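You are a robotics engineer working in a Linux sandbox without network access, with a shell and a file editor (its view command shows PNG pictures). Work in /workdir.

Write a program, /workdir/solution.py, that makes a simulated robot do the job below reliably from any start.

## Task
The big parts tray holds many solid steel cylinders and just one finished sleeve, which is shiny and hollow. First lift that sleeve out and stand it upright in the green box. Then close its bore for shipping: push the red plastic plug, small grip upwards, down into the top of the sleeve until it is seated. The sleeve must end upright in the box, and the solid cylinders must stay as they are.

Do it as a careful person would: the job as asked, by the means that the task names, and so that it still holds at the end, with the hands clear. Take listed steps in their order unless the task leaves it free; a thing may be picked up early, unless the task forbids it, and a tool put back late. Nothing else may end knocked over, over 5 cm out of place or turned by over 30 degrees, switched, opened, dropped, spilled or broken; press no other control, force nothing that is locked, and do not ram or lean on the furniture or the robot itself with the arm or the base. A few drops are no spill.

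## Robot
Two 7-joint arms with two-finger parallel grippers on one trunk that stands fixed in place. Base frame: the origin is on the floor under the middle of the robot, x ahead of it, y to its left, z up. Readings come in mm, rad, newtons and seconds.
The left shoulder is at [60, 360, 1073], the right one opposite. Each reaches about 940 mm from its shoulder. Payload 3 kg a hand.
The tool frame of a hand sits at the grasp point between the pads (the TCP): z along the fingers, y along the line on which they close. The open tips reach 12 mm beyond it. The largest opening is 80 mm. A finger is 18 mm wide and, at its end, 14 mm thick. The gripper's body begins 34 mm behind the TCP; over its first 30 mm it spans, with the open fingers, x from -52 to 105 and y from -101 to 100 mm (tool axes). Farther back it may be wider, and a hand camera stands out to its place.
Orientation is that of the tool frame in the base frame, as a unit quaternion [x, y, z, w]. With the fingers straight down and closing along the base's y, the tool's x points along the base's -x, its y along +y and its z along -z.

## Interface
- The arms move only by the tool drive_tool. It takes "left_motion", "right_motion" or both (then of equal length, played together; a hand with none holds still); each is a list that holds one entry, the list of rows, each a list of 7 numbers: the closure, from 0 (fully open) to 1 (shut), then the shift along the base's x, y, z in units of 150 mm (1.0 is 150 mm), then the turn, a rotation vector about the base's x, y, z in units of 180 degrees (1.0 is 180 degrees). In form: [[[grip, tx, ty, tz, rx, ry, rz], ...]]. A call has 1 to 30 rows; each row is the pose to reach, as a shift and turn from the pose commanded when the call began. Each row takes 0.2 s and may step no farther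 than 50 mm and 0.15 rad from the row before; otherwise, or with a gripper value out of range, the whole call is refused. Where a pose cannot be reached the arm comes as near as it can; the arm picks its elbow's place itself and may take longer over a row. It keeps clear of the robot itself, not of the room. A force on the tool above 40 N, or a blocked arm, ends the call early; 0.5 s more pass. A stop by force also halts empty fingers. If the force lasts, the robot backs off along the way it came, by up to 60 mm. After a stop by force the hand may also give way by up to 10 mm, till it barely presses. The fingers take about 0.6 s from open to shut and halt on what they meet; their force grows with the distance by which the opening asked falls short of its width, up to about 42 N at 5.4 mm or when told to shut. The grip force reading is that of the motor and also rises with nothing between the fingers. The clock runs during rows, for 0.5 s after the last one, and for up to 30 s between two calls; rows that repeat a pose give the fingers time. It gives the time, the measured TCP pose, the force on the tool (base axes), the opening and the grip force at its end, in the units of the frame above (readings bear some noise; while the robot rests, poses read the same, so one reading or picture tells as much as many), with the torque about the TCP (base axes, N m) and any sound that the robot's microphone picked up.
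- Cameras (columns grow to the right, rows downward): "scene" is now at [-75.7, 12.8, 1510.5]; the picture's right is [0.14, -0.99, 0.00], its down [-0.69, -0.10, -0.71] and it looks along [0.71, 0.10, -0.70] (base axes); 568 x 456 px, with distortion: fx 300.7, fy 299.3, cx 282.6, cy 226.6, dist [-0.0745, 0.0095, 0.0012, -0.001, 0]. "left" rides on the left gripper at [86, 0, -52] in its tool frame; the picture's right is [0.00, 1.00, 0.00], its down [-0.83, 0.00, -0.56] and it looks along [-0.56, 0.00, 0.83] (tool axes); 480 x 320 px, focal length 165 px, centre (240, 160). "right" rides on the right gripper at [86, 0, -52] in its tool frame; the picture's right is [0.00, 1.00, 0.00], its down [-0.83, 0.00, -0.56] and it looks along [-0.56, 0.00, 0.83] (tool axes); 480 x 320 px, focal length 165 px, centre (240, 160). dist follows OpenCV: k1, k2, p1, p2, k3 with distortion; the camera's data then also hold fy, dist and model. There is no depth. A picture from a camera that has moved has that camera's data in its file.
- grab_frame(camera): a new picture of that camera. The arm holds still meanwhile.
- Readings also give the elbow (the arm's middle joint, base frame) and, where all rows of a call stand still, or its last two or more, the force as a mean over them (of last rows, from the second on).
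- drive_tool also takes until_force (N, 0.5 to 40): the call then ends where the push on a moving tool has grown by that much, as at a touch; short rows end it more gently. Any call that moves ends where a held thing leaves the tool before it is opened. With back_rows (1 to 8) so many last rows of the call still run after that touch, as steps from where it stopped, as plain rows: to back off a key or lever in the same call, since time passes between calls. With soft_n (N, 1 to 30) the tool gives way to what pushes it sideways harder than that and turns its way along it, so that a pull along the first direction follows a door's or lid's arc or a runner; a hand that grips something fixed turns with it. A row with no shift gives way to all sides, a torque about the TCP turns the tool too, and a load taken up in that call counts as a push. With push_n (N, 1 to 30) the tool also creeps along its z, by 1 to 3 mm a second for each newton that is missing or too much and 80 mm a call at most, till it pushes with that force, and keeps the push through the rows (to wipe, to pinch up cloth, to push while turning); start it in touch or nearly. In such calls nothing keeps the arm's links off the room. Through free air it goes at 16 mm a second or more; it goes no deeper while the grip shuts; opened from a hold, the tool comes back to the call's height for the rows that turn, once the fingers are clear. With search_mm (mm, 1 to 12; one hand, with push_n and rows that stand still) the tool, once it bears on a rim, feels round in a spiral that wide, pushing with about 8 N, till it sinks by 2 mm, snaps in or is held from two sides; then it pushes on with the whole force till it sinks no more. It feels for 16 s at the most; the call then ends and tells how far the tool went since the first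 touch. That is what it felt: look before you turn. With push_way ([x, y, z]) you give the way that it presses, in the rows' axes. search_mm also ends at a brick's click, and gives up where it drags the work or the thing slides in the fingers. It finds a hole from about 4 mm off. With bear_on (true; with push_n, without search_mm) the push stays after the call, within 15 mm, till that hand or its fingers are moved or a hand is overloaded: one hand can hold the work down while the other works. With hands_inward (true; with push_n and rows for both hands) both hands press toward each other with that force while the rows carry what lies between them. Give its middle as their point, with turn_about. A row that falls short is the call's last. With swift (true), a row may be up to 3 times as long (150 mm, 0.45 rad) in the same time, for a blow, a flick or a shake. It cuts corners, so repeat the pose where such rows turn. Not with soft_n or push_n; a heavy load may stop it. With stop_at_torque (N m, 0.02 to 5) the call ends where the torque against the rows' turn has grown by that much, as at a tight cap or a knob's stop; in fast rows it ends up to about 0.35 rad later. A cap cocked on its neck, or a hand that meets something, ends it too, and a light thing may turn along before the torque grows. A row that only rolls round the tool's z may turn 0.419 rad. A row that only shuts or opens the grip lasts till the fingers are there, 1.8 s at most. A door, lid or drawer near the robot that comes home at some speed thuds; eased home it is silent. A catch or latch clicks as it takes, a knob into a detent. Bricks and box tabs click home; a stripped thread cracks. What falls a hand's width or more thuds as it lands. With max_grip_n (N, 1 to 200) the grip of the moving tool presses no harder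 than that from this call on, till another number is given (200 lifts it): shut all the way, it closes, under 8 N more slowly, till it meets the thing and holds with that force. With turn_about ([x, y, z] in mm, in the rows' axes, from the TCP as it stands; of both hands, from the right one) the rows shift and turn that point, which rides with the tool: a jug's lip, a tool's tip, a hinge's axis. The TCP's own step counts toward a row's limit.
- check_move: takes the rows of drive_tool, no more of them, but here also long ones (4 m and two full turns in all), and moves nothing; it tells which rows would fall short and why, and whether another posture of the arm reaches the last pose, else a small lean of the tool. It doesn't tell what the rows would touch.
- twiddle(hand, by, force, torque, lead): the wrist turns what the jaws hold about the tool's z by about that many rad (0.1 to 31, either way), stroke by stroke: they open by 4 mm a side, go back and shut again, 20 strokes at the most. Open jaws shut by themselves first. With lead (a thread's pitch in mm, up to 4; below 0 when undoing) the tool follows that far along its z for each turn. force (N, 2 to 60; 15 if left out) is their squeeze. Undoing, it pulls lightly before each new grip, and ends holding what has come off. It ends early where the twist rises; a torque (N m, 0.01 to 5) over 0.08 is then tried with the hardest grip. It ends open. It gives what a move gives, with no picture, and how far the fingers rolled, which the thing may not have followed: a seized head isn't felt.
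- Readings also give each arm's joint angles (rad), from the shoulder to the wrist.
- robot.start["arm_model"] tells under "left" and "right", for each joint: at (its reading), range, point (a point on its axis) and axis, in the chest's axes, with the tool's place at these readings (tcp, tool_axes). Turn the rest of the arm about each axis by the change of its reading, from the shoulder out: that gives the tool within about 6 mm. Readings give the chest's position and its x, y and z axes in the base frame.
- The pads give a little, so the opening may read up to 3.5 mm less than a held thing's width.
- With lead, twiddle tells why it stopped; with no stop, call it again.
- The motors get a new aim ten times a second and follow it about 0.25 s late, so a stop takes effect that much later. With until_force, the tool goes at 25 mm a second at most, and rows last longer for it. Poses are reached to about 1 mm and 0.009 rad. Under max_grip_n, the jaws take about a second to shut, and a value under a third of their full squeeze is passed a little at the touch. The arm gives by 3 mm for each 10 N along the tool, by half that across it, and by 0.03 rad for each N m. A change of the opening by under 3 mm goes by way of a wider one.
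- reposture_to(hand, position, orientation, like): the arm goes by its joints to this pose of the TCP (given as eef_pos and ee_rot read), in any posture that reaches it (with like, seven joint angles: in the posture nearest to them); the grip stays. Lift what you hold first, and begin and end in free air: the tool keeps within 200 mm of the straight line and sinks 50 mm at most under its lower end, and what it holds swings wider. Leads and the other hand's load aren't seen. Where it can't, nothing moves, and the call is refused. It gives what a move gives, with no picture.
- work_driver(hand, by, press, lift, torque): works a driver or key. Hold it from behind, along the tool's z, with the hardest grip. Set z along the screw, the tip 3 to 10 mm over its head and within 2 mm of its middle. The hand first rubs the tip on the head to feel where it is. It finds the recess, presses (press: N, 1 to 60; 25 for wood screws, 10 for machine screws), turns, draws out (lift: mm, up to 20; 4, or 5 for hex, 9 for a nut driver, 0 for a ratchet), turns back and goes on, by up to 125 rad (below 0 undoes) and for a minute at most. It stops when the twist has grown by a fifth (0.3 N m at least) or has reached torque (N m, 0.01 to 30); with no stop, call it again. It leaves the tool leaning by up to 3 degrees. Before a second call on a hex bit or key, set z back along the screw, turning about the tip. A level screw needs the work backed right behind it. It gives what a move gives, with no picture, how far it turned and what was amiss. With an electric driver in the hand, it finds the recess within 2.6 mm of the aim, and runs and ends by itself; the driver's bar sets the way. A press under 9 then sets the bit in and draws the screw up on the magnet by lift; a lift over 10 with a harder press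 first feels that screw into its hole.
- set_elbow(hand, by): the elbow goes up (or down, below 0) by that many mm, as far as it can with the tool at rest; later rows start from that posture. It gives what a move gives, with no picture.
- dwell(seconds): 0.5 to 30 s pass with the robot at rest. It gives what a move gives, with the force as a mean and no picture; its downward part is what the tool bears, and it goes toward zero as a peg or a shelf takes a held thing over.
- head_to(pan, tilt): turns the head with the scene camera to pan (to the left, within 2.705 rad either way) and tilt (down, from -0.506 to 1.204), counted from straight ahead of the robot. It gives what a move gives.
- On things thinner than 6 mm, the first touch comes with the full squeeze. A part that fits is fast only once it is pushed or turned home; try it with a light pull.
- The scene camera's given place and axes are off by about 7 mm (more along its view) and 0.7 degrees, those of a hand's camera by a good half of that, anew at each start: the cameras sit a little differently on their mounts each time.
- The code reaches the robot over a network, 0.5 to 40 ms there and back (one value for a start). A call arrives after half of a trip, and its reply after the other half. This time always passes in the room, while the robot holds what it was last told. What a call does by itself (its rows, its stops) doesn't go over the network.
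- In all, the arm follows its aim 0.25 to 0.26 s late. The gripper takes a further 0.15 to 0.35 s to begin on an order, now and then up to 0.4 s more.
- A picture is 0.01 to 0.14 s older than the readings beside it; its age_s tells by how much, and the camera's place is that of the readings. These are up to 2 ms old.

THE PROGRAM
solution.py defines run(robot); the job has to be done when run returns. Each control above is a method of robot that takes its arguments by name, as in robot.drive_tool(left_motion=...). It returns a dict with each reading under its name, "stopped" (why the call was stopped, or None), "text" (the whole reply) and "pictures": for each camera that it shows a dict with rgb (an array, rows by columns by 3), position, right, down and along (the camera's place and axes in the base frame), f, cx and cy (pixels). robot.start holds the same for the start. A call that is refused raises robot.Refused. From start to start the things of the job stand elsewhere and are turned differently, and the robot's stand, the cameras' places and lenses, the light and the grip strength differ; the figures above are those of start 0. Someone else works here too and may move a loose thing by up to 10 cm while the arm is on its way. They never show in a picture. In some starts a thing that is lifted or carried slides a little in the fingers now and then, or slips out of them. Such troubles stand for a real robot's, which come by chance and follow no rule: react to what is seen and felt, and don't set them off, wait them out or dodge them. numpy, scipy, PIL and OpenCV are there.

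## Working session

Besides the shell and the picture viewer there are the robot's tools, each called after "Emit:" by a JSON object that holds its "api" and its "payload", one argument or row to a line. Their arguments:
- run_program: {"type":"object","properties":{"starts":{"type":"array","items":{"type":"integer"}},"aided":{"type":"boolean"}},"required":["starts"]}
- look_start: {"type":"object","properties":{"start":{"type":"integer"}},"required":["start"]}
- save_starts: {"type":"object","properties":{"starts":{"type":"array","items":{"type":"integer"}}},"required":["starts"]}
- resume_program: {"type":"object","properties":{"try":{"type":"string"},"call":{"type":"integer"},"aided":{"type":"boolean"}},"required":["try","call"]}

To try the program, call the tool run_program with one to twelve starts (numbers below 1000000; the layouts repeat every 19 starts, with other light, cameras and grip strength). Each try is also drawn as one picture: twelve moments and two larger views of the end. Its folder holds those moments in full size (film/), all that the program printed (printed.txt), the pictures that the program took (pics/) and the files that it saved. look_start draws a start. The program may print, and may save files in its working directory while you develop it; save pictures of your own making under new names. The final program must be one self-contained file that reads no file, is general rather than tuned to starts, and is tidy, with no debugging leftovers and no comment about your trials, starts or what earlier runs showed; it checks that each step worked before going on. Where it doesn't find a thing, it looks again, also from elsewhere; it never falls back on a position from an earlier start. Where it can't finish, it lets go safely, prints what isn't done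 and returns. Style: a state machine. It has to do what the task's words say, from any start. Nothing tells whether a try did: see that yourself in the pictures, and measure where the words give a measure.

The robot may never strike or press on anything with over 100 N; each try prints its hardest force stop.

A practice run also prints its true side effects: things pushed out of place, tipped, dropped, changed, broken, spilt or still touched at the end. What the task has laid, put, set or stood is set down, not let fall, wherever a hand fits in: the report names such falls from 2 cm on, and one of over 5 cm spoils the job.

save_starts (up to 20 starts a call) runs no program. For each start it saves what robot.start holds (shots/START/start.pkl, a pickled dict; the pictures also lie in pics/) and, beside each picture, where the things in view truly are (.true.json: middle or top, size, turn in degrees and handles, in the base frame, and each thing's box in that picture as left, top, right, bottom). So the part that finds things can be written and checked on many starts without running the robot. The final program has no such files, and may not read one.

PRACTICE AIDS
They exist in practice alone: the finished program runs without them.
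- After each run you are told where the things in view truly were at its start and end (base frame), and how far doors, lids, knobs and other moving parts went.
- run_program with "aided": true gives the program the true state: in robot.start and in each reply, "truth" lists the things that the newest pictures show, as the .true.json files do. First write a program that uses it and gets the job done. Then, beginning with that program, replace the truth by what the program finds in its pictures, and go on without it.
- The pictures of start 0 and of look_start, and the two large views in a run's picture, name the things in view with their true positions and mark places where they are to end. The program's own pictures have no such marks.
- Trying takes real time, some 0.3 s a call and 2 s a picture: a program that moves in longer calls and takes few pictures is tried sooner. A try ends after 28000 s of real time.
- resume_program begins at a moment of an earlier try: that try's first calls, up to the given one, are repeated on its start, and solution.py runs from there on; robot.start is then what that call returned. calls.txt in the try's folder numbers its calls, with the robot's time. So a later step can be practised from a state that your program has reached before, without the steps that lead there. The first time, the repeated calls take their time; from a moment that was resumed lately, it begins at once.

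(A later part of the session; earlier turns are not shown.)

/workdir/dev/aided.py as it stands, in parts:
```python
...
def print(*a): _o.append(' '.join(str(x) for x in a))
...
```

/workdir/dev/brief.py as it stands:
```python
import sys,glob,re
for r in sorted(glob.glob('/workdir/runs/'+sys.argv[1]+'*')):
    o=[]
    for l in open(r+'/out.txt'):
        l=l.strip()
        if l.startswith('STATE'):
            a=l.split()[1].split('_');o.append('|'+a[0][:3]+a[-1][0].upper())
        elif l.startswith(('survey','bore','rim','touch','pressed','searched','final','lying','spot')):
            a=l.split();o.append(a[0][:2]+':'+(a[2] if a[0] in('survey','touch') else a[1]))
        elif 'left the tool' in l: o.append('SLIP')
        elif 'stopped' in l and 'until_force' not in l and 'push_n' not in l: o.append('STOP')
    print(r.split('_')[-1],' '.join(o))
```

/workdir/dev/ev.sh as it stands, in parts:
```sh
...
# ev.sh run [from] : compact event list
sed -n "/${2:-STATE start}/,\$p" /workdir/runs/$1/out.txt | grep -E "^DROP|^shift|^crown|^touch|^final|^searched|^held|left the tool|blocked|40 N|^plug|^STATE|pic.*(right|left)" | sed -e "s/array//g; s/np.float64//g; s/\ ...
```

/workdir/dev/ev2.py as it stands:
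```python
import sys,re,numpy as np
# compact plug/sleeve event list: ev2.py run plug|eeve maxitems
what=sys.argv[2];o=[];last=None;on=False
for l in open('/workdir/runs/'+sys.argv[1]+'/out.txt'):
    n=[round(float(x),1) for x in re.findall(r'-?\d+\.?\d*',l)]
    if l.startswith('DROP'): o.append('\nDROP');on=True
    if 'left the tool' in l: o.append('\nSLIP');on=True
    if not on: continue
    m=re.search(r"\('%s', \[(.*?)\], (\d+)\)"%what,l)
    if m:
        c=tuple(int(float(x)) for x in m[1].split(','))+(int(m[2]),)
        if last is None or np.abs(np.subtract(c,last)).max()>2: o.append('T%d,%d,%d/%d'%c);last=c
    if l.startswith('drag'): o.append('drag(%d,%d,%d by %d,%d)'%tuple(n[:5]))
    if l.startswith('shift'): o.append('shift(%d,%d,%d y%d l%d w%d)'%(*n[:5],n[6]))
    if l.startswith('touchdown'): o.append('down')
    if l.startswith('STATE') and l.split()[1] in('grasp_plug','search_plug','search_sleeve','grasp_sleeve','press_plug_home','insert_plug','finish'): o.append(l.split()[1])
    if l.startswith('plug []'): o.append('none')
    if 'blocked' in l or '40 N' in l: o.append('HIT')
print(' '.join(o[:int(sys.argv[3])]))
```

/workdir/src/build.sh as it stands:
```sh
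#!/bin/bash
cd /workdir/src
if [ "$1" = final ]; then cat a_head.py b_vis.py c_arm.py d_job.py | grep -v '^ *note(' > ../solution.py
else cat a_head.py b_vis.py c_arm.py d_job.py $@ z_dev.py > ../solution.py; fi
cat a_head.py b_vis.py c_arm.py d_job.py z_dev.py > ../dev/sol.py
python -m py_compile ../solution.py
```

Emit:
{"api": "run_program", "payload": {
  "starts": [12,8,11],
  "aided": true
}}

```text
start 12: the program ran to its end; ended at 97 s after 56 calls; force stops 0; side effects: none; picture: runs/030_start12/film.png
truly, at the start (base frame, mm): turned sleeve middle [784.0, -214.0, 769.0], turned -123.0 degrees; pass box top [613.0, 250.0, 739.0], turned 31.0 degrees; bore plug middle [435.0, 140.0, 753.0], turned -153.0 degrees; sleeve bore top [784.0, -214.0, 780.0], turned 153.0 degrees; parts box middle [613.0, 250.0, 762.0], turned 31.0 degrees; steel blank middle [767.0, 277.0, 765.0], turned -68.0 degrees; steel blank middle [767.0, 169.0, 765.0], turned 123.0 degrees; steel blank middle [767.0, -79.0, 765.0], turned 84.0 degrees; steel blank middle [766.0, 98.0, 765.0], turned 153.0 degrees; steel blank middle [874.0, 277.0, 765.0], turned -100.0 degrees; steel blank middle [766.0, -11.0, 765.0], turned -166.0 degrees; steel blank middle [874.0, 168.0, 765.0], turned -58.0 degrees; parts scale tare button middle [749.0, 575.0, 754.0], slid to -0.0 (shut 0.0, open 2.0); steel blank middle [875.0, -81.0, 765.0], turned 173.0 degrees; steel blank middle [941.0, -260.0, 765.0], turned 130.0 degrees; steel blank middle [942.0, -189.0, 765.0], turned 5.0 degrees
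truly, at the end (base frame, mm): turned sleeve middle [615.0, 249.0, 768.0], turned -107.0 degrees; pass box top [613.0, 250.0, 739.0], turned 31.0 degrees; bore plug middle [435.0, 140.0, 753.0], turned -153.0 degrees; sleeve bore top [615.0, 249.0, 779.0], turned 169.0 degrees; parts box middle [613.0, 250.0, 762.0], turned 31.0 degrees; steel blank middle [767.0, 277.0, 765.0], turned -68.0 degrees; steel blank middle [767.0, 169.0, 765.0], turned 123.0 degrees; steel blank middle [766.0, 98.0, 765.0], turned 153.0 degrees; steel blank middle [874.0, 277.0, 765.0], turned -100.0 degrees; steel blank middle [874.0, 168.0, 765.0], turned -58.0 degrees; steel blank middle [875.0, 99.0, 765.0], turned -33.0 degrees; steel blank middle [940.0, 276.0, 765.0], turned 49.0 degrees; steel blank middle [766.0, -11.0, 765.0], turned -166.0 degrees; steel blank middle [940.0, 169.0, 765.0], turned 119.0 degrees; steel blank middle [941.0, 99.0, 765.0], turned -144.0 degrees; steel blank middle [875.0, -10.0, 765.0], turned 91.0 degrees
truly, parts that move: parts scale tare button slides from 0 (shut) to 2 (open) mm: -0 at the start, -0 to -0 on the way, -0 at the end

start 8: the program ran to its end; ended at 94 s after 50 calls; force stops 0; side effects: none; picture: runs/030_start8/film.png
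truly, at the start (base frame, mm): turned sleeve middle [745.0, -207.0, 764.0], turned -3.0 degrees; pass box top [470.0, 255.0, 739.0], turned -121.0 degrees; bore plug middle [636.0, 245.0, 753.0], turned 143.0 degrees; sleeve bore top [745.0, -207.0, 775.0], turned -87.0 degrees; parts box middle [470.0, 255.0, 762.0], turned -121.0 degrees; steel blank middle [717.0, 327.0, 765.0], turned -68.0 degrees; steel blank middle [717.0, 219.0, 765.0], turned 123.0 degrees; steel blank middle [716.0, 149.0, 765.0], turned 153.0 degrees; steel blank middle [824.0, 327.0, 765.0], turned -100.0 degrees; steel blank middle [717.0, -29.0, 765.0], turned 84.0 degrees; steel blank middle [825.0, 218.0, 765.0], turned -58.0 degrees; steel blank middle [891.0, -210.0, 765.0], turned 130.0 degrees; steel blank middle [716.0, 39.0, 765.0], turned -166.0 degrees; steel blank middle [825.0, 149.0, 765.0], turned -33.0 degrees; steel blank middle [891.0, -317.0, 765.0], turned -89.0 degrees; steel blank middle [892.0, -139.0, 765.0], turned 5.0 degrees
truly, at the end (base frame, mm): turned sleeve middle [474.0, 254.0, 768.0], turned 70.0 degrees; pass box top [470.0, 255.0, 739.0], turned -121.0 degrees; bore plug middle [636.0, 245.0, 753.0], turned 143.0 degrees; sleeve bore top [474.0, 254.0, 779.0], turned -13.0 degrees; parts box middle [470.0, 255.0, 762.0], turned -121.0 degrees; steel blank middle [717.0, 219.0, 765.0], turned 123.0 degrees; steel blank middle [717.0, 327.0, 765.0], turned -68.0 degrees; steel blank middle [716.0, 149.0, 765.0], turned 153.0 degrees; steel blank middle [716.0, 39.0, 765.0], turned -166.0 degrees; steel blank middle [825.0, 218.0, 765.0], turned -58.0 degrees; steel blank middle [824.0, 327.0, 765.0], turned -100.0 degrees; steel blank middle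 [825.0, 149.0, 765.0], turned -33.0 degrees; steel blank middle [717.0, -29.0, 765.0], turned 84.0 degrees; steel blank middle [890.0, 219.0, 765.0], turned 119.0 degrees; steel blank middle [825.0, 40.0, 765.0], turned 91.0 degrees; steel blank middle [890.0, 326.0, 765.0], turned 49.0 degrees
truly, parts that move: parts scale tare button slides from 0 (shut) to 2 (open) mm: -0 at the start, -0 to -0 on the way, -0 at the end

start 11: the program ran to its end; ended at 95 s after 49 calls; force stops 0; side effects: none; picture: runs/030_start11/film.png
truly, at the start (base frame, mm): turned sleeve middle [716.0, -435.0, 764.0], turned 165.0 degrees; pass box top [468.0, 218.0, 739.0], turned -73.0 degrees; bore plug middle [461.0, 57.0, 753.0], turned 58.0 degrees; sleeve bore top [716.0, -435.0, 775.0], turned 82.0 degrees; parts box middle [468.0, 218.0, 762.0], turned -73.0 degrees; steel blank middle [716.0, -10.0, 765.0], turned -166.0 degrees; steel blank middle [716.0, 99.0, 765.0], turned 153.0 degrees
truly, at the end (base frame, mm): turned sleeve middle [471.0, 219.0, 768.0], turned -102.0 degrees; pass box top [468.0, 218.0, 739.0], turned -73.0 degrees; bore plug middle [461.0, 57.0, 753.0], turned 58.0 degrees; sleeve bore top [471.0, 219.0, 779.0], turned 174.0 degrees; parts box middle [468.0, 218.0, 762.0], turned -73.0 degrees; steel blank middle [717.0, 169.0, 765.0], turned 123.0 degrees; steel blank middle [717.0, 277.0, 765.0], turned -68.0 degrees; steel blank middle [716.0, 99.0, 765.0], turned 153.0 degrees; steel blank middle [716.0, -10.0, 765.0], turned -166.0 degrees; steel blank middle [824.0, 169.0, 765.0], turned -58.0 degrees; steel blank middle [824.0, 278.0, 765.0], turned -100.0 degrees; steel blank middle [825.0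, 99.0, 765.0], turned -33.0 degrees; steel blank middle [717.0, -79.0, 765.0], turned 84.0 degrees; steel blank middle [890.0, 170.0, 765.0], turned 119.0 degrees; steel blank middle [890.0, 276.0, 765.0], turned 49.0 degrees; steel blank middle [825.0, -10.0, 765.0], turned 91.0 degrees
truly, parts that move: parts scale tare button slides from 0 (shut) to 2 (open) mm: -0 at the start, -0 to -0 on the way, -0 at the end
```

```bash
cd /workdir; python dev/brief.py 030 | sed -e 's/su:[^ ]* //g; s/|staS |seaB //; s/bo:[^ ]* //g; s/ly:[^ ]* //g' | cut -c1-900; grep -h ^shift runs/030*/out.txt; src/build.sh
```

```text
start11 |seaS |appS |graS |shiS to:True |appS |graS |carS |setD |cheS ri:0.77 |seaP
start12 |seaS |appS |graS |shiS to:True |appS |graS |appS |graS |carS |setD |cheS ri:0.69 |seaP
start8 |seaS |appS |graS |shiS to:True |appS |graS |carS |setD |cheS ri:0.73 |seaP
shift [ 714.5  -436.72  777.03] [-111.25   10.31] 54.00 34.00 to [560.34  59.89 775.03] [-18.41  10.31] 860.00
shift [ 783.97 -214.89  777.03] [-88.33  10.31] 54.00 34.00 to [580.11  39.66 775.03] [-72.44  10.31] 860.00
shift [ 743.44 -207.48  777.03] [-88.33  10.31] 54.00 34.00 to [540.35  99.91 775.03] [-14.66  10.31] 860.00
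```

Emit:
{"api": "run_program", "payload": {
  "starts": [123,124,125,126,127,128,129,130,131,132,133,134],
  "aided": true
}}

```text
start 123: the program ran to its end; ended at 100 s after 62 calls; force stops 0; side effects: none; picture: runs/031_start123/film.png
truly, at the start (base frame, mm): turned sleeve middle [680.0, -146.0, 764.0], turned 131.0 degrees; pass box top [512.0, 91.0, 739.0], turned -123.0 degrees; bore plug middle [421.0, 215.0, 753.0], turned -164.0 degrees; sleeve bore top [680.0, -146.0, 775.0], turned 47.0 degrees; steel blank middle [667.0, 169.0, 765.0], turned 123.0 degrees; steel blank middle [667.0, 277.0, 765.0], turned -68.0 degrees; steel blank middle [666.0, 99.0, 765.0], turned 153.0 degrees; parts box middle [512.0, 91.0, 762.0], turned -123.0 degrees; steel blank middle [774.0, 168.0, 765.0], turned -58.0 degrees; steel blank middle [774.0, 277.0, 765.0], turned -100.0 degrees; steel blank middle [775.0, 99.0, 765.0], turned -33.0 degrees; steel blank middle [666.0, -11.0, 765.0], turned -166.0 degrees; steel blank middle [840.0, 169.0, 765.0], turned 119.0 degrees; steel blank middle [840.0, 276.0, 765.0], turned 49.0 degrees; steel blank middle [841.0, 99.0, 765.0], turned -144.0 degrees; steel blank middle [841.0, -260.0, 765.0], turned 130.0 degrees
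truly, at the end (base frame, mm): turned sleeve middle [512.0, 90.0, 768.0], turned 159.0 degrees; pass box top [512.0, 91.0, 739.0], turned -123.0 degrees; bore plug middle [511.0, 91.0, 797.0], turned -169.0 degrees; sleeve bore top [512.0, 90.0, 779.0], turned 76.0 degrees; steel blank middle [667.0, 277.0, 765.0], turned -68.0 degrees; parts scale middle [735.0, 630.0, 744.0], turned -90.0 degrees; steel blank middle [774.0, 277.0, 765.0], turned -100.0 degrees; steel blank middle [667.0, 169.0, 765.0], turned 123.0 degrees
truly, parts that move: parts scale tare button slides from 0 (shut) to 2 (open) mm: -0 at the start, -0 to -0 on the way, -0 at the end

start 124: the program ran to its end; ended at 237 s after 141 calls; force stops 0; side effects: none; picture: runs/031_start124/film.png
truly, at the start (base frame, mm): turned sleeve middle [744.0, -174.0, 764.0], turned 146.0 degrees; pass box top [380.0, 81.0, 739.0], turned -171.0 degrees; bore plug middle [538.0, 246.0, 753.0], turned 141.0 degrees; sleeve bore top [744.0, -174.0, 775.0], turned 62.0 degrees; steel blank middle [667.0, -79.0, 765.0], turned 84.0 degrees; steel blank middle [666.0, -11.0, 765.0], turned -166.0 degrees; steel blank middle [667.0, 169.0, 765.0], turned 123.0 degrees; steel blank middle [667.0, 277.0, 765.0], turned -68.0 degrees; steel blank middle [775.0, -81.0, 765.0], turned 173.0 degrees; steel blank middle [666.0, 99.0, 765.0], turned 153.0 degrees; steel blank middle [842.0, -189.0, 765.0], turned 5.0 degrees; steel blank middle [841.0, -260.0, 765.0], turned 130.0 degrees; steel blank middle [775.0, -10.0, 765.0], turned 91.0 degrees; parts box middle [380.0, 81.0, 762.0], turned -171.0 degrees; steel blank middle [774.0, 168.0, 765.0], turned -58.0 degrees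; steel blank middle [774.0, 277.0, 765.0], turned -100.0 degrees
truly, at the end (base frame, mm): turned sleeve middle [385.0, 81.0, 768.0], turned -56.0 degrees; pass box top [380.0, 81.0, 739.0], turned -171.0 degrees; bore plug middle [385.0, 81.0, 797.0], turned 154.0 degrees; sleeve bore top [385.0, 81.0, 779.0], turned -140.0 degrees; steel blank middle [667.0, 277.0, 765.0], turned -68.0 degrees; parts scale middle [735.0, 630.0, 744.0], turned -90.0 degrees; steel blank middle [774.0, 277.0, 765.0], turned -100.0 degrees; steel blank middle [841.0, -367.0, 765.0], turned -89.0 degrees; steel blank middle [841.0, -438.0, 765.0], turned -33.0 degrees
truly, parts that move: parts scale tare button slides from 0 (shut) to 2 (open) mm: -0 at the start, -0 to -0 on the way, -0 at the end

start 125: the program ran to its end; ended at 93 s after 56 calls; force stops 0; side effects: none; picture: runs/031_start125/film.png
truly, at the start (base frame, mm): turned sleeve middle [716.0, -435.0, 764.0], turned 165.0 degrees; pass box top [468.0, 218.0, 739.0], turned -73.0 degrees; bore plug middle [461.0, 57.0, 753.0], turned 58.0 degrees; sleeve bore top [716.0, -435.0, 775.0], turned 82.0 degrees; steel blank middle [716.0, -10.0, 765.0], turned -166.0 degrees; steel blank middle [716.0, 99.0, 765.0], turned 153.0 degrees; steel blank middle [717.0, -79.0, 765.0], turned 84.0 degrees; steel blank middle [717.0, 169.0, 765.0], turned 123.0 degrees; parts box middle [468.0, 218.0, 762.0], turned -73.0 degrees; steel blank middle [825.0, -10.0, 765.0], turned 91.0 degrees; steel blank middle [825.0, 99.0, 765.0], turned -33.0 degrees; steel blank middle [825.0, -81.0, 765.0], turned 173.0 degrees; steel blank middle [717.0, 277.0, 765.0], turned -68.0 degrees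; steel blank middle [824.0, 169.0, 765.0], turned -58.0 degrees; steel blank middle [890.0, -9.0, 765.0], turned 159.0 degrees; steel blank middle [891.0, 99.0, 765.0], turned -144.0 degrees
truly, at the end (base frame, mm): turned sleeve middle [472.0, 219.0, 768.0], turned 165.0 degrees; pass box top [468.0, 218.0, 739.0], turned -73.0 degrees; bore plug middle [472.0, 219.0, 797.0], turned 58.0 degrees; sleeve bore top [472.0, 219.0, 779.0], turned 82.0 degrees; parts scale tare button middle [699.0, 575.0, 754.0], slid to -0.0 (shut 0.0, open 2.0); parts box middle [468.0, 218.0, 762.0], turned -73.0 degrees; steel blank middle [717.0, 277.0, 765.0], turned -68.0 degrees; parts scale middle [785.0, 630.0, 744.0], turned -90.0 degrees
truly, parts that move: parts scale tare button slides from 0 (shut) to 2 (open) mm: -0 at the start, -0 to -0 on the way, -0 at the end

start 126: the program ran to its end; ended at 94 s after 57 calls; force stops 0; side effects: none; picture: runs/031_start126/film.png
truly, at the start (base frame, mm): turned sleeve middle [784.0, -214.0, 769.0], turned -123.0 degrees; pass box top [613.0, 250.0, 739.0], turned 32.0 degrees; bore plug middle [435.0, 140.0, 753.0], turned -153.0 degrees; sleeve bore top [784.0, -214.0, 780.0], turned 153.0 degrees; parts box middle [613.0, 250.0, 762.0], turned 32.0 degrees; steel blank middle [767.0, 169.0, 765.0], turned 123.0 degrees; steel blank middle [767.0, 277.0, 765.0], turned -68.0 degrees; steel blank middle [766.0, 99.0, 765.0], turned 153.0 degrees; steel blank middle [767.0, -79.0, 765.0], turned 84.0 degrees
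truly, at the end (base frame, mm): turned sleeve middle [615.0, 252.0, 768.0], turned -76.0 degrees; pass box top [613.0, 250.0, 739.0], turned 31.0 degrees; bore plug middle [615.0, 251.0, 797.0], turned -153.0 degrees; sleeve bore top [615.0, 252.0, 779.0], turned -159.0 degrees; parts box middle [613.0, 250.0, 762.0], turned 31.0 degrees; parts scale tare button middle [749.0, 575.0, 754.0], slid to -0.0 (shut 0.0, open 2.0); steel blank middle [767.0, 277.0, 765.0], turned -68.0 degrees
truly, parts that move: parts scale tare button slides from 0 (shut) to 2 (open) mm: -0 at the start, -0 to -0 on the way, -0 at the end

start 127: the program ran to its end; ended at 91 s after 56 calls; force stops 0; side effects: none; picture: runs/031_start127/film.png
truly, at the start (base frame, mm): turned sleeve middle [685.0, -341.0, 764.0], turned -54.0 degrees; pass box top [452.0, 84.0, 739.0], turned -102.0 degrees; bore plug middle [526.0, 267.0, 753.0], turned 63.0 degrees; sleeve bore top [685.0, -341.0, 775.0], turned -137.0 degrees; steel blank middle [666.0, 99.0, 765.0], turned 153.0 degrees; steel blank middle [667.0, 169.0, 765.0], turned 123.0 degrees; parts box middle [452.0, 84.0, 762.0], turned -102.0 degrees; steel blank middle [666.0, -10.0, 765.0], turned -166.0 degrees; steel blank middle [667.0, -79.0, 765.0], turned 84.0 degrees; steel blank middle [667.0, 277.0, 765.0], turned -68.0 degrees; steel blank middle [775.0, 99.0, 765.0], turned -33.0 degrees; steel blank middle [774.0, 169.0, 765.0], turned -58.0 degrees; steel blank middle [775.0, -10.0, 765.0], turned 91.0 degrees; steel blank middle [841.0, -259.0, 765.0], turned 130.0 degrees; steel blank middle [841.0, -367.0, 765.0], turned -89.0 degrees; steel blank middle [774.0, 278.0, 765.0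], turned -100.0 degrees
truly, at the end (base frame, mm): turned sleeve middle [456.0, 84.0, 768.0], turned -54.0 degrees; pass box top [452.0, 84.0, 739.0], turned -102.0 degrees; bore plug middle [456.0, 84.0, 797.0], turned 63.0 degrees; sleeve bore top [456.0, 84.0, 779.0], turned -137.0 degrees; steel blank middle [667.0, 277.0, 765.0], turned -68.0 degrees; parts scale middle [735.0, 630.0, 744.0], turned -90.0 degrees; steel blank middle [774.0, 278.0, 765.0], turned -100.0 degrees; steel blank middle [667.0, 169.0, 765.0], turned 123.0 degrees
truly, parts that move: parts scale tare button slides from 0 (shut) to 2 (open) mm: -0 at the start, -0 to -0 on the way, -0 at the end

start 128: the program ran to its end; ended at 114 s after 70 calls; force stops 0; side effects: none; picture: runs/031_start128/film.png
truly, at the start (base frame, mm): turned sleeve middle [691.0, -422.0, 769.0], turned 86.0 degrees; pass box top [565.0, 56.0, 739.0], turned -97.0 degrees; bore plug middle [416.0, 134.0, 753.0], turned 82.0 degrees; sleeve bore top [691.0, -422.0, 780.0], turned 3.0 degrees; parts box middle [565.0, 56.0, 762.0], turned -97.0 degrees; steel blank middle [716.0, 49.0, 765.0], turned 153.0 degrees; steel blank middle [717.0, 119.0, 765.0], turned 123.0 degrees; steel blank middle [716.0, -60.0, 765.0], turned -166.0 degrees; steel blank middle [717.0, -129.0, 765.0], turned 84.0 degrees; steel blank middle [717.0, 227.0, 765.0], turned -68.0 degrees; steel blank middle [825.0, 49.0, 765.0], turned -33.0 degrees; steel blank middle [824.0, 119.0, 765.0], turned -58.0 degrees; steel blank middle [825.0, -60.0, 765.0], turned 91.0 degrees
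truly, at the end (base frame, mm): turned sleeve middle [569.0, 56.0, 768.0], turned 68.0 degrees; pass box top [565.0, 56.0, 739.0], turned -97.0 degrees; bore plug middle [569.0, 55.0, 797.0], turned 82.0 degrees; sleeve bore top [569.0, 56.0, 779.0], turned -16.0 degrees; parts scale middle [785.0, 580.0, 744.0], turned -90.0 degrees; steel blank middle [717.0, 227.0, 765.0], turned -68.0 degrees; steel blank middle [717.0, -129.0, 765.0], turned 84.0 degrees
truly, parts that move: parts scale tare button slides from 0 (shut) to 2 (open) mm: -0 at the start, -0 to -0 on the way, -0 at the end

start 129: the program ran to its end; ended at 338 s after 202 calls; force stops 1, the hardest at 40 N; side effects: none; picture: runs/031_start129/film.png
truly, at the start (base frame, mm): turned sleeve middle [749.0, -262.0, 764.0], turned -66.0 degrees; pass box top [485.0, 95.0, 739.0], turned 95.0 degrees; bore plug middle [493.0, 267.0, 753.0], turned -71.0 degrees; sleeve bore top [749.0, -262.0, 775.0], turned -150.0 degrees; parts box middle [485.0, 95.0, 762.0], turned 95.0 degrees; steel blank middle [717.0, -79.0, 765.0], turned 84.0 degrees; steel blank middle [717.0, 169.0, 765.0], turned 123.0 degrees; steel blank middle [716.0, 99.0, 765.0], turned 153.0 degrees; steel blank middle [717.0, 277.0, 765.0], turned -68.0 degrees; steel blank middle [716.0, -11.0, 765.0], turned -166.0 degrees; steel blank middle [825.0, -81.0, 765.0], turned 173.0 degrees; steel blank middle [891.0, -260.0, 765.0], turned 130.0 degrees; steel blank middle [824.0, 168.0, 765.0], turned -58.0 degrees; steel blank middle [892.0, -189.0, 765.0], turned 5.0 degrees; steel blank middle [825.0, 99.0, 765.0], turned -33.0 degrees; steel blank middle [891.0, -367.0, 765.0], turned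 -89.0 degrees
truly, at the end (base frame, mm): turned sleeve middle [489.0, 96.0, 768.0], turned -67.0 degrees; pass box top [485.0, 95.0, 739.0], turned 95.0 degrees; bore plug middle [488.0, 96.0, 797.0], turned -11.0 degrees; sleeve bore top [489.0, 96.0, 779.0], turned -150.0 degrees; steel blank middle [717.0, 277.0, 765.0], turned -68.0 degrees; parts scale middle [785.0, 630.0, 744.0], turned -90.0 degrees
truly, parts that move: parts scale tare button slides from 0 (shut) to 2 (open) mm: -0 at the start, -0 to -0 on the way, -0 at the end

start 130: the program ran to its end; ended at 103 s after 64 calls; force stops 0; side effects: none; picture: runs/031_start130/film.png
truly, at the start (base frame, mm): turned sleeve middle [773.0, -209.0, 769.0], turned -141.0 degrees; pass box top [458.0, 23.0, 739.0], turned 59.0 degrees; bore plug middle [478.0, 421.0, 753.0], turned -108.0 degrees; sleeve bore top [773.0, -209.0, 780.0], turned 136.0 degrees; steel blank middle [717.0, 169.0, 765.0], turned 123.0 degrees; steel blank middle [717.0, 277.0, 765.0], turned -68.0 degrees; parts box middle [458.0, 23.0, 762.0], turned 59.0 degrees; steel blank middle [716.0, 99.0, 765.0], turned 153.0 degrees; steel blank middle [717.0, -79.0, 765.0], turned 84.0 degrees; steel blank middle [716.0, -11.0, 765.0], turned -166.0 degrees; steel blank middle [824.0, 168.0, 765.0], turned -58.0 degrees; steel blank middle [824.0, 277.0, 765.0], turned -100.0 degrees; steel blank middle [825.0, -81.0, 765.0], turned 173.0 degrees; steel blank middle [825.0, 99.0, 765.0], turned -33.0 degrees; steel blank middle [891.0, -260.0, 765.0], turned 130.0 degrees
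truly, at the end (base frame, mm): turned sleeve middle [461.0, 22.0, 768.0], turned -141.0 degrees; pass box top [458.0, 23.0, 739.0], turned 59.0 degrees; bore plug middle [461.0, 22.0, 797.0], turned -166.0 degrees; sleeve bore top [461.0, 22.0, 779.0], turned 136.0 degrees; steel blank middle [717.0, 277.0, 765.0], turned -68.0 degrees; parts scale middle [785.0, 630.0, 744.0], turned -90.0 degrees
truly, parts that move: parts scale tare button slides from 0 (shut) to 2 (open) mm: -0 at the start, -0 to -0 on the way, -0 at the end

start 131: the program ran to its end; ended at 101 s after 59 calls; force stops 0; side effects: none; picture: runs/031_start131/film.png
truly, at the start (base frame, mm): turned sleeve middle [873.0, -198.0, 764.0], turned 124.0 degrees; pass box top [583.0, 131.0, 739.0], turned -58.0 degrees; bore plug middle [518.0, 377.0, 753.0], turned 58.0 degrees; sleeve bore top [873.0, -198.0, 775.0], turned 41.0 degrees; parts box middle [583.0, 131.0, 762.0], turned -58.0 degrees; steel blank middle [767.0, -129.0, 765.0], turned 84.0 degrees; steel blank middle [767.0, 227.0, 765.0], turned -68.0 degrees; steel blank middle [767.0, 119.0, 765.0], turned 123.0 degrees; steel blank middle [766.0, -61.0, 765.0], turned -166.0 degrees; steel blank middle [766.0, 48.0, 765.0], turned 153.0 degrees; steel blank middle [875.0, -131.0, 765.0], turned 173.0 degrees; steel blank middle [874.0, 227.0, 765.0], turned -100.0 degrees; steel blank middle [874.0, 118.0, 765.0], turned -58.0 degrees; steel blank middle [875.0, -60.0, 765.0], turned 91.0 degrees; steel blank middle [942.0, -239.0, 765.0], turned 5.0 degrees; steel blank middle [941.0, -310.0, 765.0], turned 130.0 degrees
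truly, at the end (base frame, mm): turned sleeve middle [587.0, 132.0, 768.0], turned 96.0 degrees; pass box top [583.0, 131.0, 739.0], turned -58.0 degrees; bore plug middle [587.0, 133.0, 797.0], turned 59.0 degrees; sleeve bore top [587.0, 132.0, 779.0], turned 13.0 degrees
truly, parts that move: parts scale tare button slides from 0 (shut) to 2 (open) mm: -0 at the start, -0 to -0 on the way, -0 at the end

start 132: the program ran to its end; ended at 101 s after 68 calls; force stops 0; side effects: none; picture: runs/031_start132/film.png
truly, at the start (base frame, mm): turned sleeve middle [792.0, -361.0, 764.0], turned 59.0 degrees; pass box top [631.0, 133.0, 739.0], turned 120.0 degrees; bore plug middle [479.0, 172.0, 753.0], turned 52.0 degrees; sleeve bore top [792.0, -361.0, 775.0], turned -25.0 degrees; parts box middle [631.0, 133.0, 762.0], turned 120.0 degrees; steel blank middle [767.0, 169.0, 765.0], turned 123.0 degrees; steel blank middle [766.0, 99.0, 765.0], turned 153.0 degrees; steel blank middle [767.0, 277.0, 765.0], turned -68.0 degrees; steel blank middle [766.0, -10.0, 765.0], turned -166.0 degrees; steel blank middle [874.0, 169.0, 765.0], turned -58.0 degrees; steel blank middle [875.0, 99.0, 765.0], turned -33.0 degrees; steel blank middle [874.0, 278.0, 765.0], turned -100.0 degrees; steel blank middle [767.0, -79.0, 765.0], turned 84.0 degrees; steel blank middle [875.0, -10.0, 765.0], turned 91.0 degrees; steel blank middle [940.0, 170.0, 765.0], turned 119.0 degrees; steel blank middle [941.0, 99.0, 765.0], turned -144.0 degrees
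truly, at the end (base frame, mm): turned sleeve middle [635.0, 133.0, 768.0], turned 58.0 degrees; pass box top [631.0, 133.0, 739.0], turned 119.0 degrees; bore plug middle [635.0, 133.0, 797.0], turned 58.0 degrees; sleeve bore top [635.0, 133.0, 779.0], turned -25.0 degrees; steel blank middle [767.0, 277.0, 765.0], turned -68.0 degrees
truly, parts that move: parts scale tare button slides from 0 (shut) to 2 (open) mm: -0 at the start, -0 to -0 on the way, -0 at the end

start 133: the program ran to its end; ended at 93 s after 58 calls; force stops 0; side effects: none; picture: runs/031_start133/film.png
truly, at the start (base frame, mm): turned sleeve middle [690.0, -233.0, 769.0], turned -88.0 degrees; pass box top [529.0, 46.0, 739.0], turned 106.0 degrees; bore plug middle [351.0, 190.0, 753.0], turned 3.0 degrees; sleeve bore top [690.0, -233.0, 780.0], turned -172.0 degrees; steel blank middle [667.0, 169.0, 765.0], turned 123.0 degrees; steel blank middle [666.0, 99.0, 765.0], turned 153.0 degrees; parts box middle [529.0, 46.0, 762.0], turned 106.0 degrees; steel blank middle [667.0, 277.0, 765.0], turned -68.0 degrees; steel blank middle [667.0, -79.0, 765.0], turned 84.0 degrees; steel blank middle [666.0, -10.0, 765.0], turned -166.0 degrees; steel blank middle [774.0, 169.0, 765.0], turned -58.0 degrees; steel blank middle [775.0, 99.0, 765.0], turned -33.0 degrees; steel blank middle [774.0, 278.0, 765.0], turned -100.0 degrees; steel blank middle [841.0, -259.0, 765.0], turned 130.0 degrees; steel blank middle [841.0, -367.0, 765.0], turned -89.0 degrees; steel blank middle [775.0, -81.0, 765.0], turned 173.0 degrees
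truly, at the end (base frame, mm): turned sleeve middle [531.0, 46.0, 768.0], turned -88.0 degrees; pass box top [529.0, 46.0, 739.0], turned 106.0 degrees; bore plug middle [531.0, 46.0, 797.0], turned 4.0 degrees; sleeve bore top [531.0, 46.0, 779.0], turned -171.0 degrees; steel blank middle [667.0, 277.0, 765.0], turned -68.0 degrees; parts scale middle [735.0, 630.0, 744.0], turned -90.0 degrees; steel blank middle [774.0, 278.0, 765.0], turned -100.0 degrees; steel blank middle [841.0, -367.0, 765.0], turned -89.0 degrees; steel blank middle [667.0, 169.0, 765.0], turned 123.0 degrees; steel blank middle [842.0, -437.0, 765.0], turned -33.0 degrees
truly, parts that move: parts scale tare button slides from 0 (shut) to 2 (open) mm: -0 at the start, -0 to -0 on the way, -0 at the end

start 134: the program ran to its end; ended at 96 s after 62 calls; force stops 0; side effects: none; picture: runs/031_start134/film.png
truly, at the start (base frame, mm): turned sleeve middle [776.0, -413.0, 764.0], turned -23.0 degrees; pass box top [592.0, -44.0, 739.0], turned -10.0 degrees; bore plug middle [508.0, 93.0, 753.0], turned -90.0 degrees; sleeve bore top [776.0, -413.0, 775.0], turned -106.0 degrees; parts box middle [592.0, -44.0, 762.0], turned -10.0 degrees; steel blank middle [717.0, -129.0, 765.0], turned 84.0 degrees; steel blank middle [716.0, 49.0, 765.0], turned 153.0 degrees
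truly, at the end (base frame, mm): turned sleeve middle [593.0, -44.0, 768.0], turned -16.0 degrees; pass box top [592.0, -44.0, 739.0], turned -10.0 degrees; bore plug middle [593.0, -44.0, 797.0], turned -90.0 degrees; sleeve bore top [593.0, -44.0, 779.0], turned -100.0 degrees; parts scale middle [785.0, 580.0, 744.0], turned -90.0 degrees; steel blank middle [717.0, 227.0, 765.0], turned -68.0 degrees; steel blank middle [717.0, -129.0, 765.0], turned 84.0 degrees; setting master middle [710.0, 760.0, 765.0], turned 180.0 degrees
truly, parts that move: parts scale tare button slides from 0 (shut) to 2 (open) mm: -0 at the start, -0 to -0 on the way, -0 at the end
```

```bash
cd /workdir; python dev/brief.py 031 | sed -e 's/su:[^ ]* //g; s/|staS |seaB //; s/bo:[^ ]* //g; s/ly:[^ ]* //g; s/ri:[^ ]* //g' | cut -c1-700; python dev/ev2.py 031_start129 plug 70 | fold -w 220; n=$(grep -n -E "40 N|blocked|above" runs/031_start129/out.txt | head -1 | cut -d: -f1); sed -n "$((n-14)),$((n+14))p" runs/031_start129/out.txt | sed -e "s/array//g; s/np.float64//g; s/, (' box.*//" | cut -c1-260
```

```text
start123 |seaS |appS |graS |carS |setD |cheS |seaP |cheS |appP |graP |carP |insP to:18.12 |cheP fi:[510.65 |finF
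start124 |seaS |appS |graS SLIP |appS |shiS to:True |appS |shiS to:True |appS |graS |carS |carS |setD |cheS |seaP |cheS |appP |graP |appP |graP |carP SLIP |appP |shiP to:True |appP |graP |carP |insP to:15.78 |cheP fi:[383.28 |finF
start125 |seaS |appS |graS |carS |setD |cheS |seaP |cheS |appP |graP |carP |insP to:17.91 |cheP fi:[472.44 |finF
start126 |seaS |appS |graS |carS |setD |cheS |seaP |cheS |appP |graP |carP |aimP |insP to:18.38 |cheP fi:[615.47 |finF
start127 |seaS |appS |graS |carS |setD |cheS |seaP |cheS |appP |graP |carP |insP to:17.77 |cheP fi:[455.62 |finF
start128 |seaS |appS |graS |carS SLIP |appS |graS |carS |setD |cheS |seaP |cheS |appP |graP |carP |aimP |insP to:18.03 |cheP fi:[569.33 |finF
start129 |seaS |appS |graS |carS |setD |cheS |seaP |cheS |appP |graP SLIP |appP |shiP to:True |appP |shiP to:True |appP |shiP to:False |appP |shiP |appP |graP |carP SLIP |appP |shiP SLIP |appP |shiP to:True |appP |shiP to:True |appP |graP |carP |insP to:18.23 |cheP fi:[488.83 |finF
start130 |seaS |appS |graS |carS |setD |cheS |seaP |cheS |appP |graP |appP |graP |carP |insP to:17.90 |cheP fi:[460.97 |finF
start131 |seaS |appS |graS |carS |setD |cheS |seaP |cheS |appP |graP |carP |insP to:-1.56 se:16.33 STOP |cheP fi:[587.07 |finF
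start132 |seaS |appS |graS |carS |setD |cheS |seaP |cheS |appP |graP |appP |graP |carP |aimP |insP to:18.64 |cheP fi:[635. |finF
start133 |seaS |appS |graS |carS |setD |cheS |seaP |cheS |appP |graP |carP |aimP |insP to:17.86 |cheP fi:[530.73 |finF
start134 |seaS |appS |graS |appS |graS |carS |setD |cheS |seaP |cheS |appP |graP |carP |insP to:16.82 |cheP fi:[592.51 |finF

SLIP T500,263,749/72 shift(500,263,749 y-110 l10 w39) HIT down T544,259,749/72 shift(543,259,749 y-129 l10 w39) down T550,270,749/72 shift(567,261,762 y-207 l0 w11) down shift(566,260,762 y-206 l0 w11) T649,219,753/0 gra
sp_plug 
SLIP T570,95,749/72 shift(576,113,762 y-107 l10 w11) 
SLIP T472,270,749/121 shift(484,268,764 y-8 l10 w18) down T459,299,749/72 shift(440,298,753 y-1 l10 w11) down T441,299,753/0 grasp_plug T463,203,842/0 insert_plug T488,96,797/0 finish
   72.5 l [492.6, 266.8, 860.1] [-0.0, 0.0, 0.0] F [0.9, -0.6, 0.0] op 40.00  
STATE approach_plug
   73.8 l [542.0, 267.3, 881.2] [-0.0, 0.0, -0.0] F [-0.6, -0.7, 0.6] op 40.00  
   pic 15 left [('eeve', [489.0, 96.0, 768.0], 0), ('plug', [500.0, 263.0, 749.0], 72)
plug [Pose(foot=([484.1 , 269.53, 743.27]), axis=([ 0.89, -0.34,  0.32]))]
STATE shift_plug
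shift [500.13 263.61 749.93] [-110.85   10.31] 59.00 39.00 to [542.18 258.16 749.93] [-133.81   10.31] 769.93
   78.6 l [500.7, 263.0, 859.8] [-111.0, -11.0, 0.0] F [-0.5, 0.1, 1.1] op 59.00  
   79.9 l [499.7, 263.5, 809.9] [-111.0, -10.0, -0.0] F [-0.3, 0.4, 0.0] op 59.00  
   84.7 l [501.3, 264.0, 749.2] [-111.0, -10.0, 0.0] F [-0.5, 0.3, -0.2] op 59.00 {'until_force': 4} 
   86.6 l [501.2, 264.0, 749.2] [-111.0, -10.0, 0.0] F [0.5, -0.1, -0.4] op 36.60  
   87.7 l [501.0, 264.7, 770.2] [-111.0, -11.0, 0.0] F [-0.3, -0.3, 0.4] op 36.20  
   89.2 l [542.1, 256.7, 771.3] [-134.0, -10.0, 0.0] F [0.3, -0.1, -0.4] op 36.20  
   90.1 l [541.9, 258.7, 768.9] [-134.0, -11.0, 0.0] F [0.8, -0.3, -0.3] op 36.20  
   92.2 l [542.3, 258.5, 748.7] [-134.0, -11.0, -0.0] F [-0.7, -0.4, -0.7] op 36.20 {'until_force': 4} stopped in row 8 (left hand): the force on the tool passed its limit at 40 N (the readings are from after the stop); the commanded pose is now the measured o
touchdown True [ 0.12  0.34 -1.23]
   94.1 l [542.2, 258.4, 748.8] [-134.0, -11.0, -0.0] F [0.1, 0.5, 0.4] op 55.40  
   95.2 l [543.7, 259.9, 763.1] [-134.0, -10.0, -0.0] F [-0.2, 0.9, -1.2] op 55.40  
   96.8 l [543.8, 259.9, 763.0] [-134.0, -10.0, -0.0] F [-0.2, 0.3, 0.3] op 55.40  
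   98.5 l [543.6, 260.8, 859.1] [-134.0, -10.0, -0.0] F [-0.9, -0.3, -0.7] op 55.40  
STATE approach_plug
   103.4 l [590.9, 260.0, 883.1] [0.0, 0.0, 0.0] F [-0.3, -0.9, -0.3] op 40.50  
   pic 16 left [('eeve', [489.0, 96.0, 768.0], 0), ('plug', [544.0, 259.0, 749.0], 72)
plug [Pose(foot=([530.27, 269.99, 743.27]), axis=([ 0.73, -0.61,  0.32]))]
STATE shift_plug
shift [543.49 259.16 749.93] [-129.94   10.31] 59.00 39.00 to [542.18 258.16 749.93] [-133.81   10.31] 769.93
   108.8 l [543.9, 259.3, 859.1] [-130.0, -10.0, 0.0] F [0.1, 0.5, -0.1] op 59.40  
   110.1 l [543.3, 259.5, 810.5] [-130.0, -10.0, 0.0] F [0.1, 0.2, 0.8] op 59.40  
   115.0 l [543.2, 258.9, 749.2] [-130.0, -10.0, -0.0] F [0.4, 0.4, 0.4] op 59.40 {'until_force': 4} 
```

```bash
cd /workdir; src/build.sh final; cat > dev/lint.py <<'E'
import ast,re
src=open('/workdir/solution.py').read();t=ast.parse(src)
for f in ast.walk(t):
    if isinstance(f,ast.FunctionDef):
        st={n.id for n in ast.walk(f) if isinstance(n,ast.Name) and isinstance(n.ctx,ast.Store)}|{a.arg for a in f.args.args}
        ld={n.id for n in ast.walk(f) if isinstance(n,ast.Name) and isinstance(n.ctx,ast.Load)}
        u=st-ld-{'_','self'}
        if u: print('unused',f.name,u)
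for n in t.body:
    if isinstance(n,(ast.Import,ast.ImportFrom)):
        for a in n.names:
            if len(re.findall(r'\b%s\b'%(a.asname or a.name),src))<2: print('import',a.name)
for a in set(re.findall(r'self\.(\w+)',src))|set(re.findall(r'def (\w+)',src))|set(re.findall(r'\b[A-Z][A-Z_]{2,}\b',src)):
    if len(re.findall(r'\b%s\b'%a,src))<2: print('once',a)
for i,l in enumerate(src.split('\n'),1):
    if len(l)>120: print('long',i)
    if re.search(r'note\(|truth|open\(|pickle',l): print('dev',i,l)
print(len(src.split('\n')))
E
python dev/lint.py; grep -n '#' solution.py; grep -n 'print(' solution.py
```

```text
once WARP_INVERSE_MAP
once RETR_EXTERNAL
once MORPH_OPEN
once CHAIN_APPROX_NONE
once MORPH_ELLIPSE
once MORPH_GRADIENT
1360
25:# Shaft, flange and grip, each from one (height, radius) to another.
38:# The middle of a thing's lower end, and the direction from there to its upper end.
40:# A way to take a thing: the hand's pose, its opening and the room that it has there, the thing's width and its pose
41:# in the tool's frame, and the lean of the hand with which to set it down.
64:# ---------------------------------------------------------------------------------------------------- pictures
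542:# -------------------------------------------------------------------------------------------------------- arms
726:# ----------------------------------------------------------------------------------------------------- the job
777:    # Looking
838:    # Planning
972:    # Handling
1096:    # States
769:                print("Stopping: the step", state.__name__, "keeps failing.")
774:                print("Stopping: the step", state.__name__, "could not be carried out:", repr(error))
1107:        print("The green box was not found.")
1126:        print("The sleeve was not found.")
1179:            print("The sleeve is out of reach.")
1223:        print("The plug was not found.")
1269:            print("The plug is out of reach.")
1353:            print("Not done: the sleeve does not stand in the green box.")
1355:            print("Not done: the plug is not seated in the sleeve.")
```

```bash
cd /workdir; cp solution.py dev/final_032.py; md5sum solution.py
```

```text
e77f1c7717f8e8ce1c4fce384e86b672  solution.py
```

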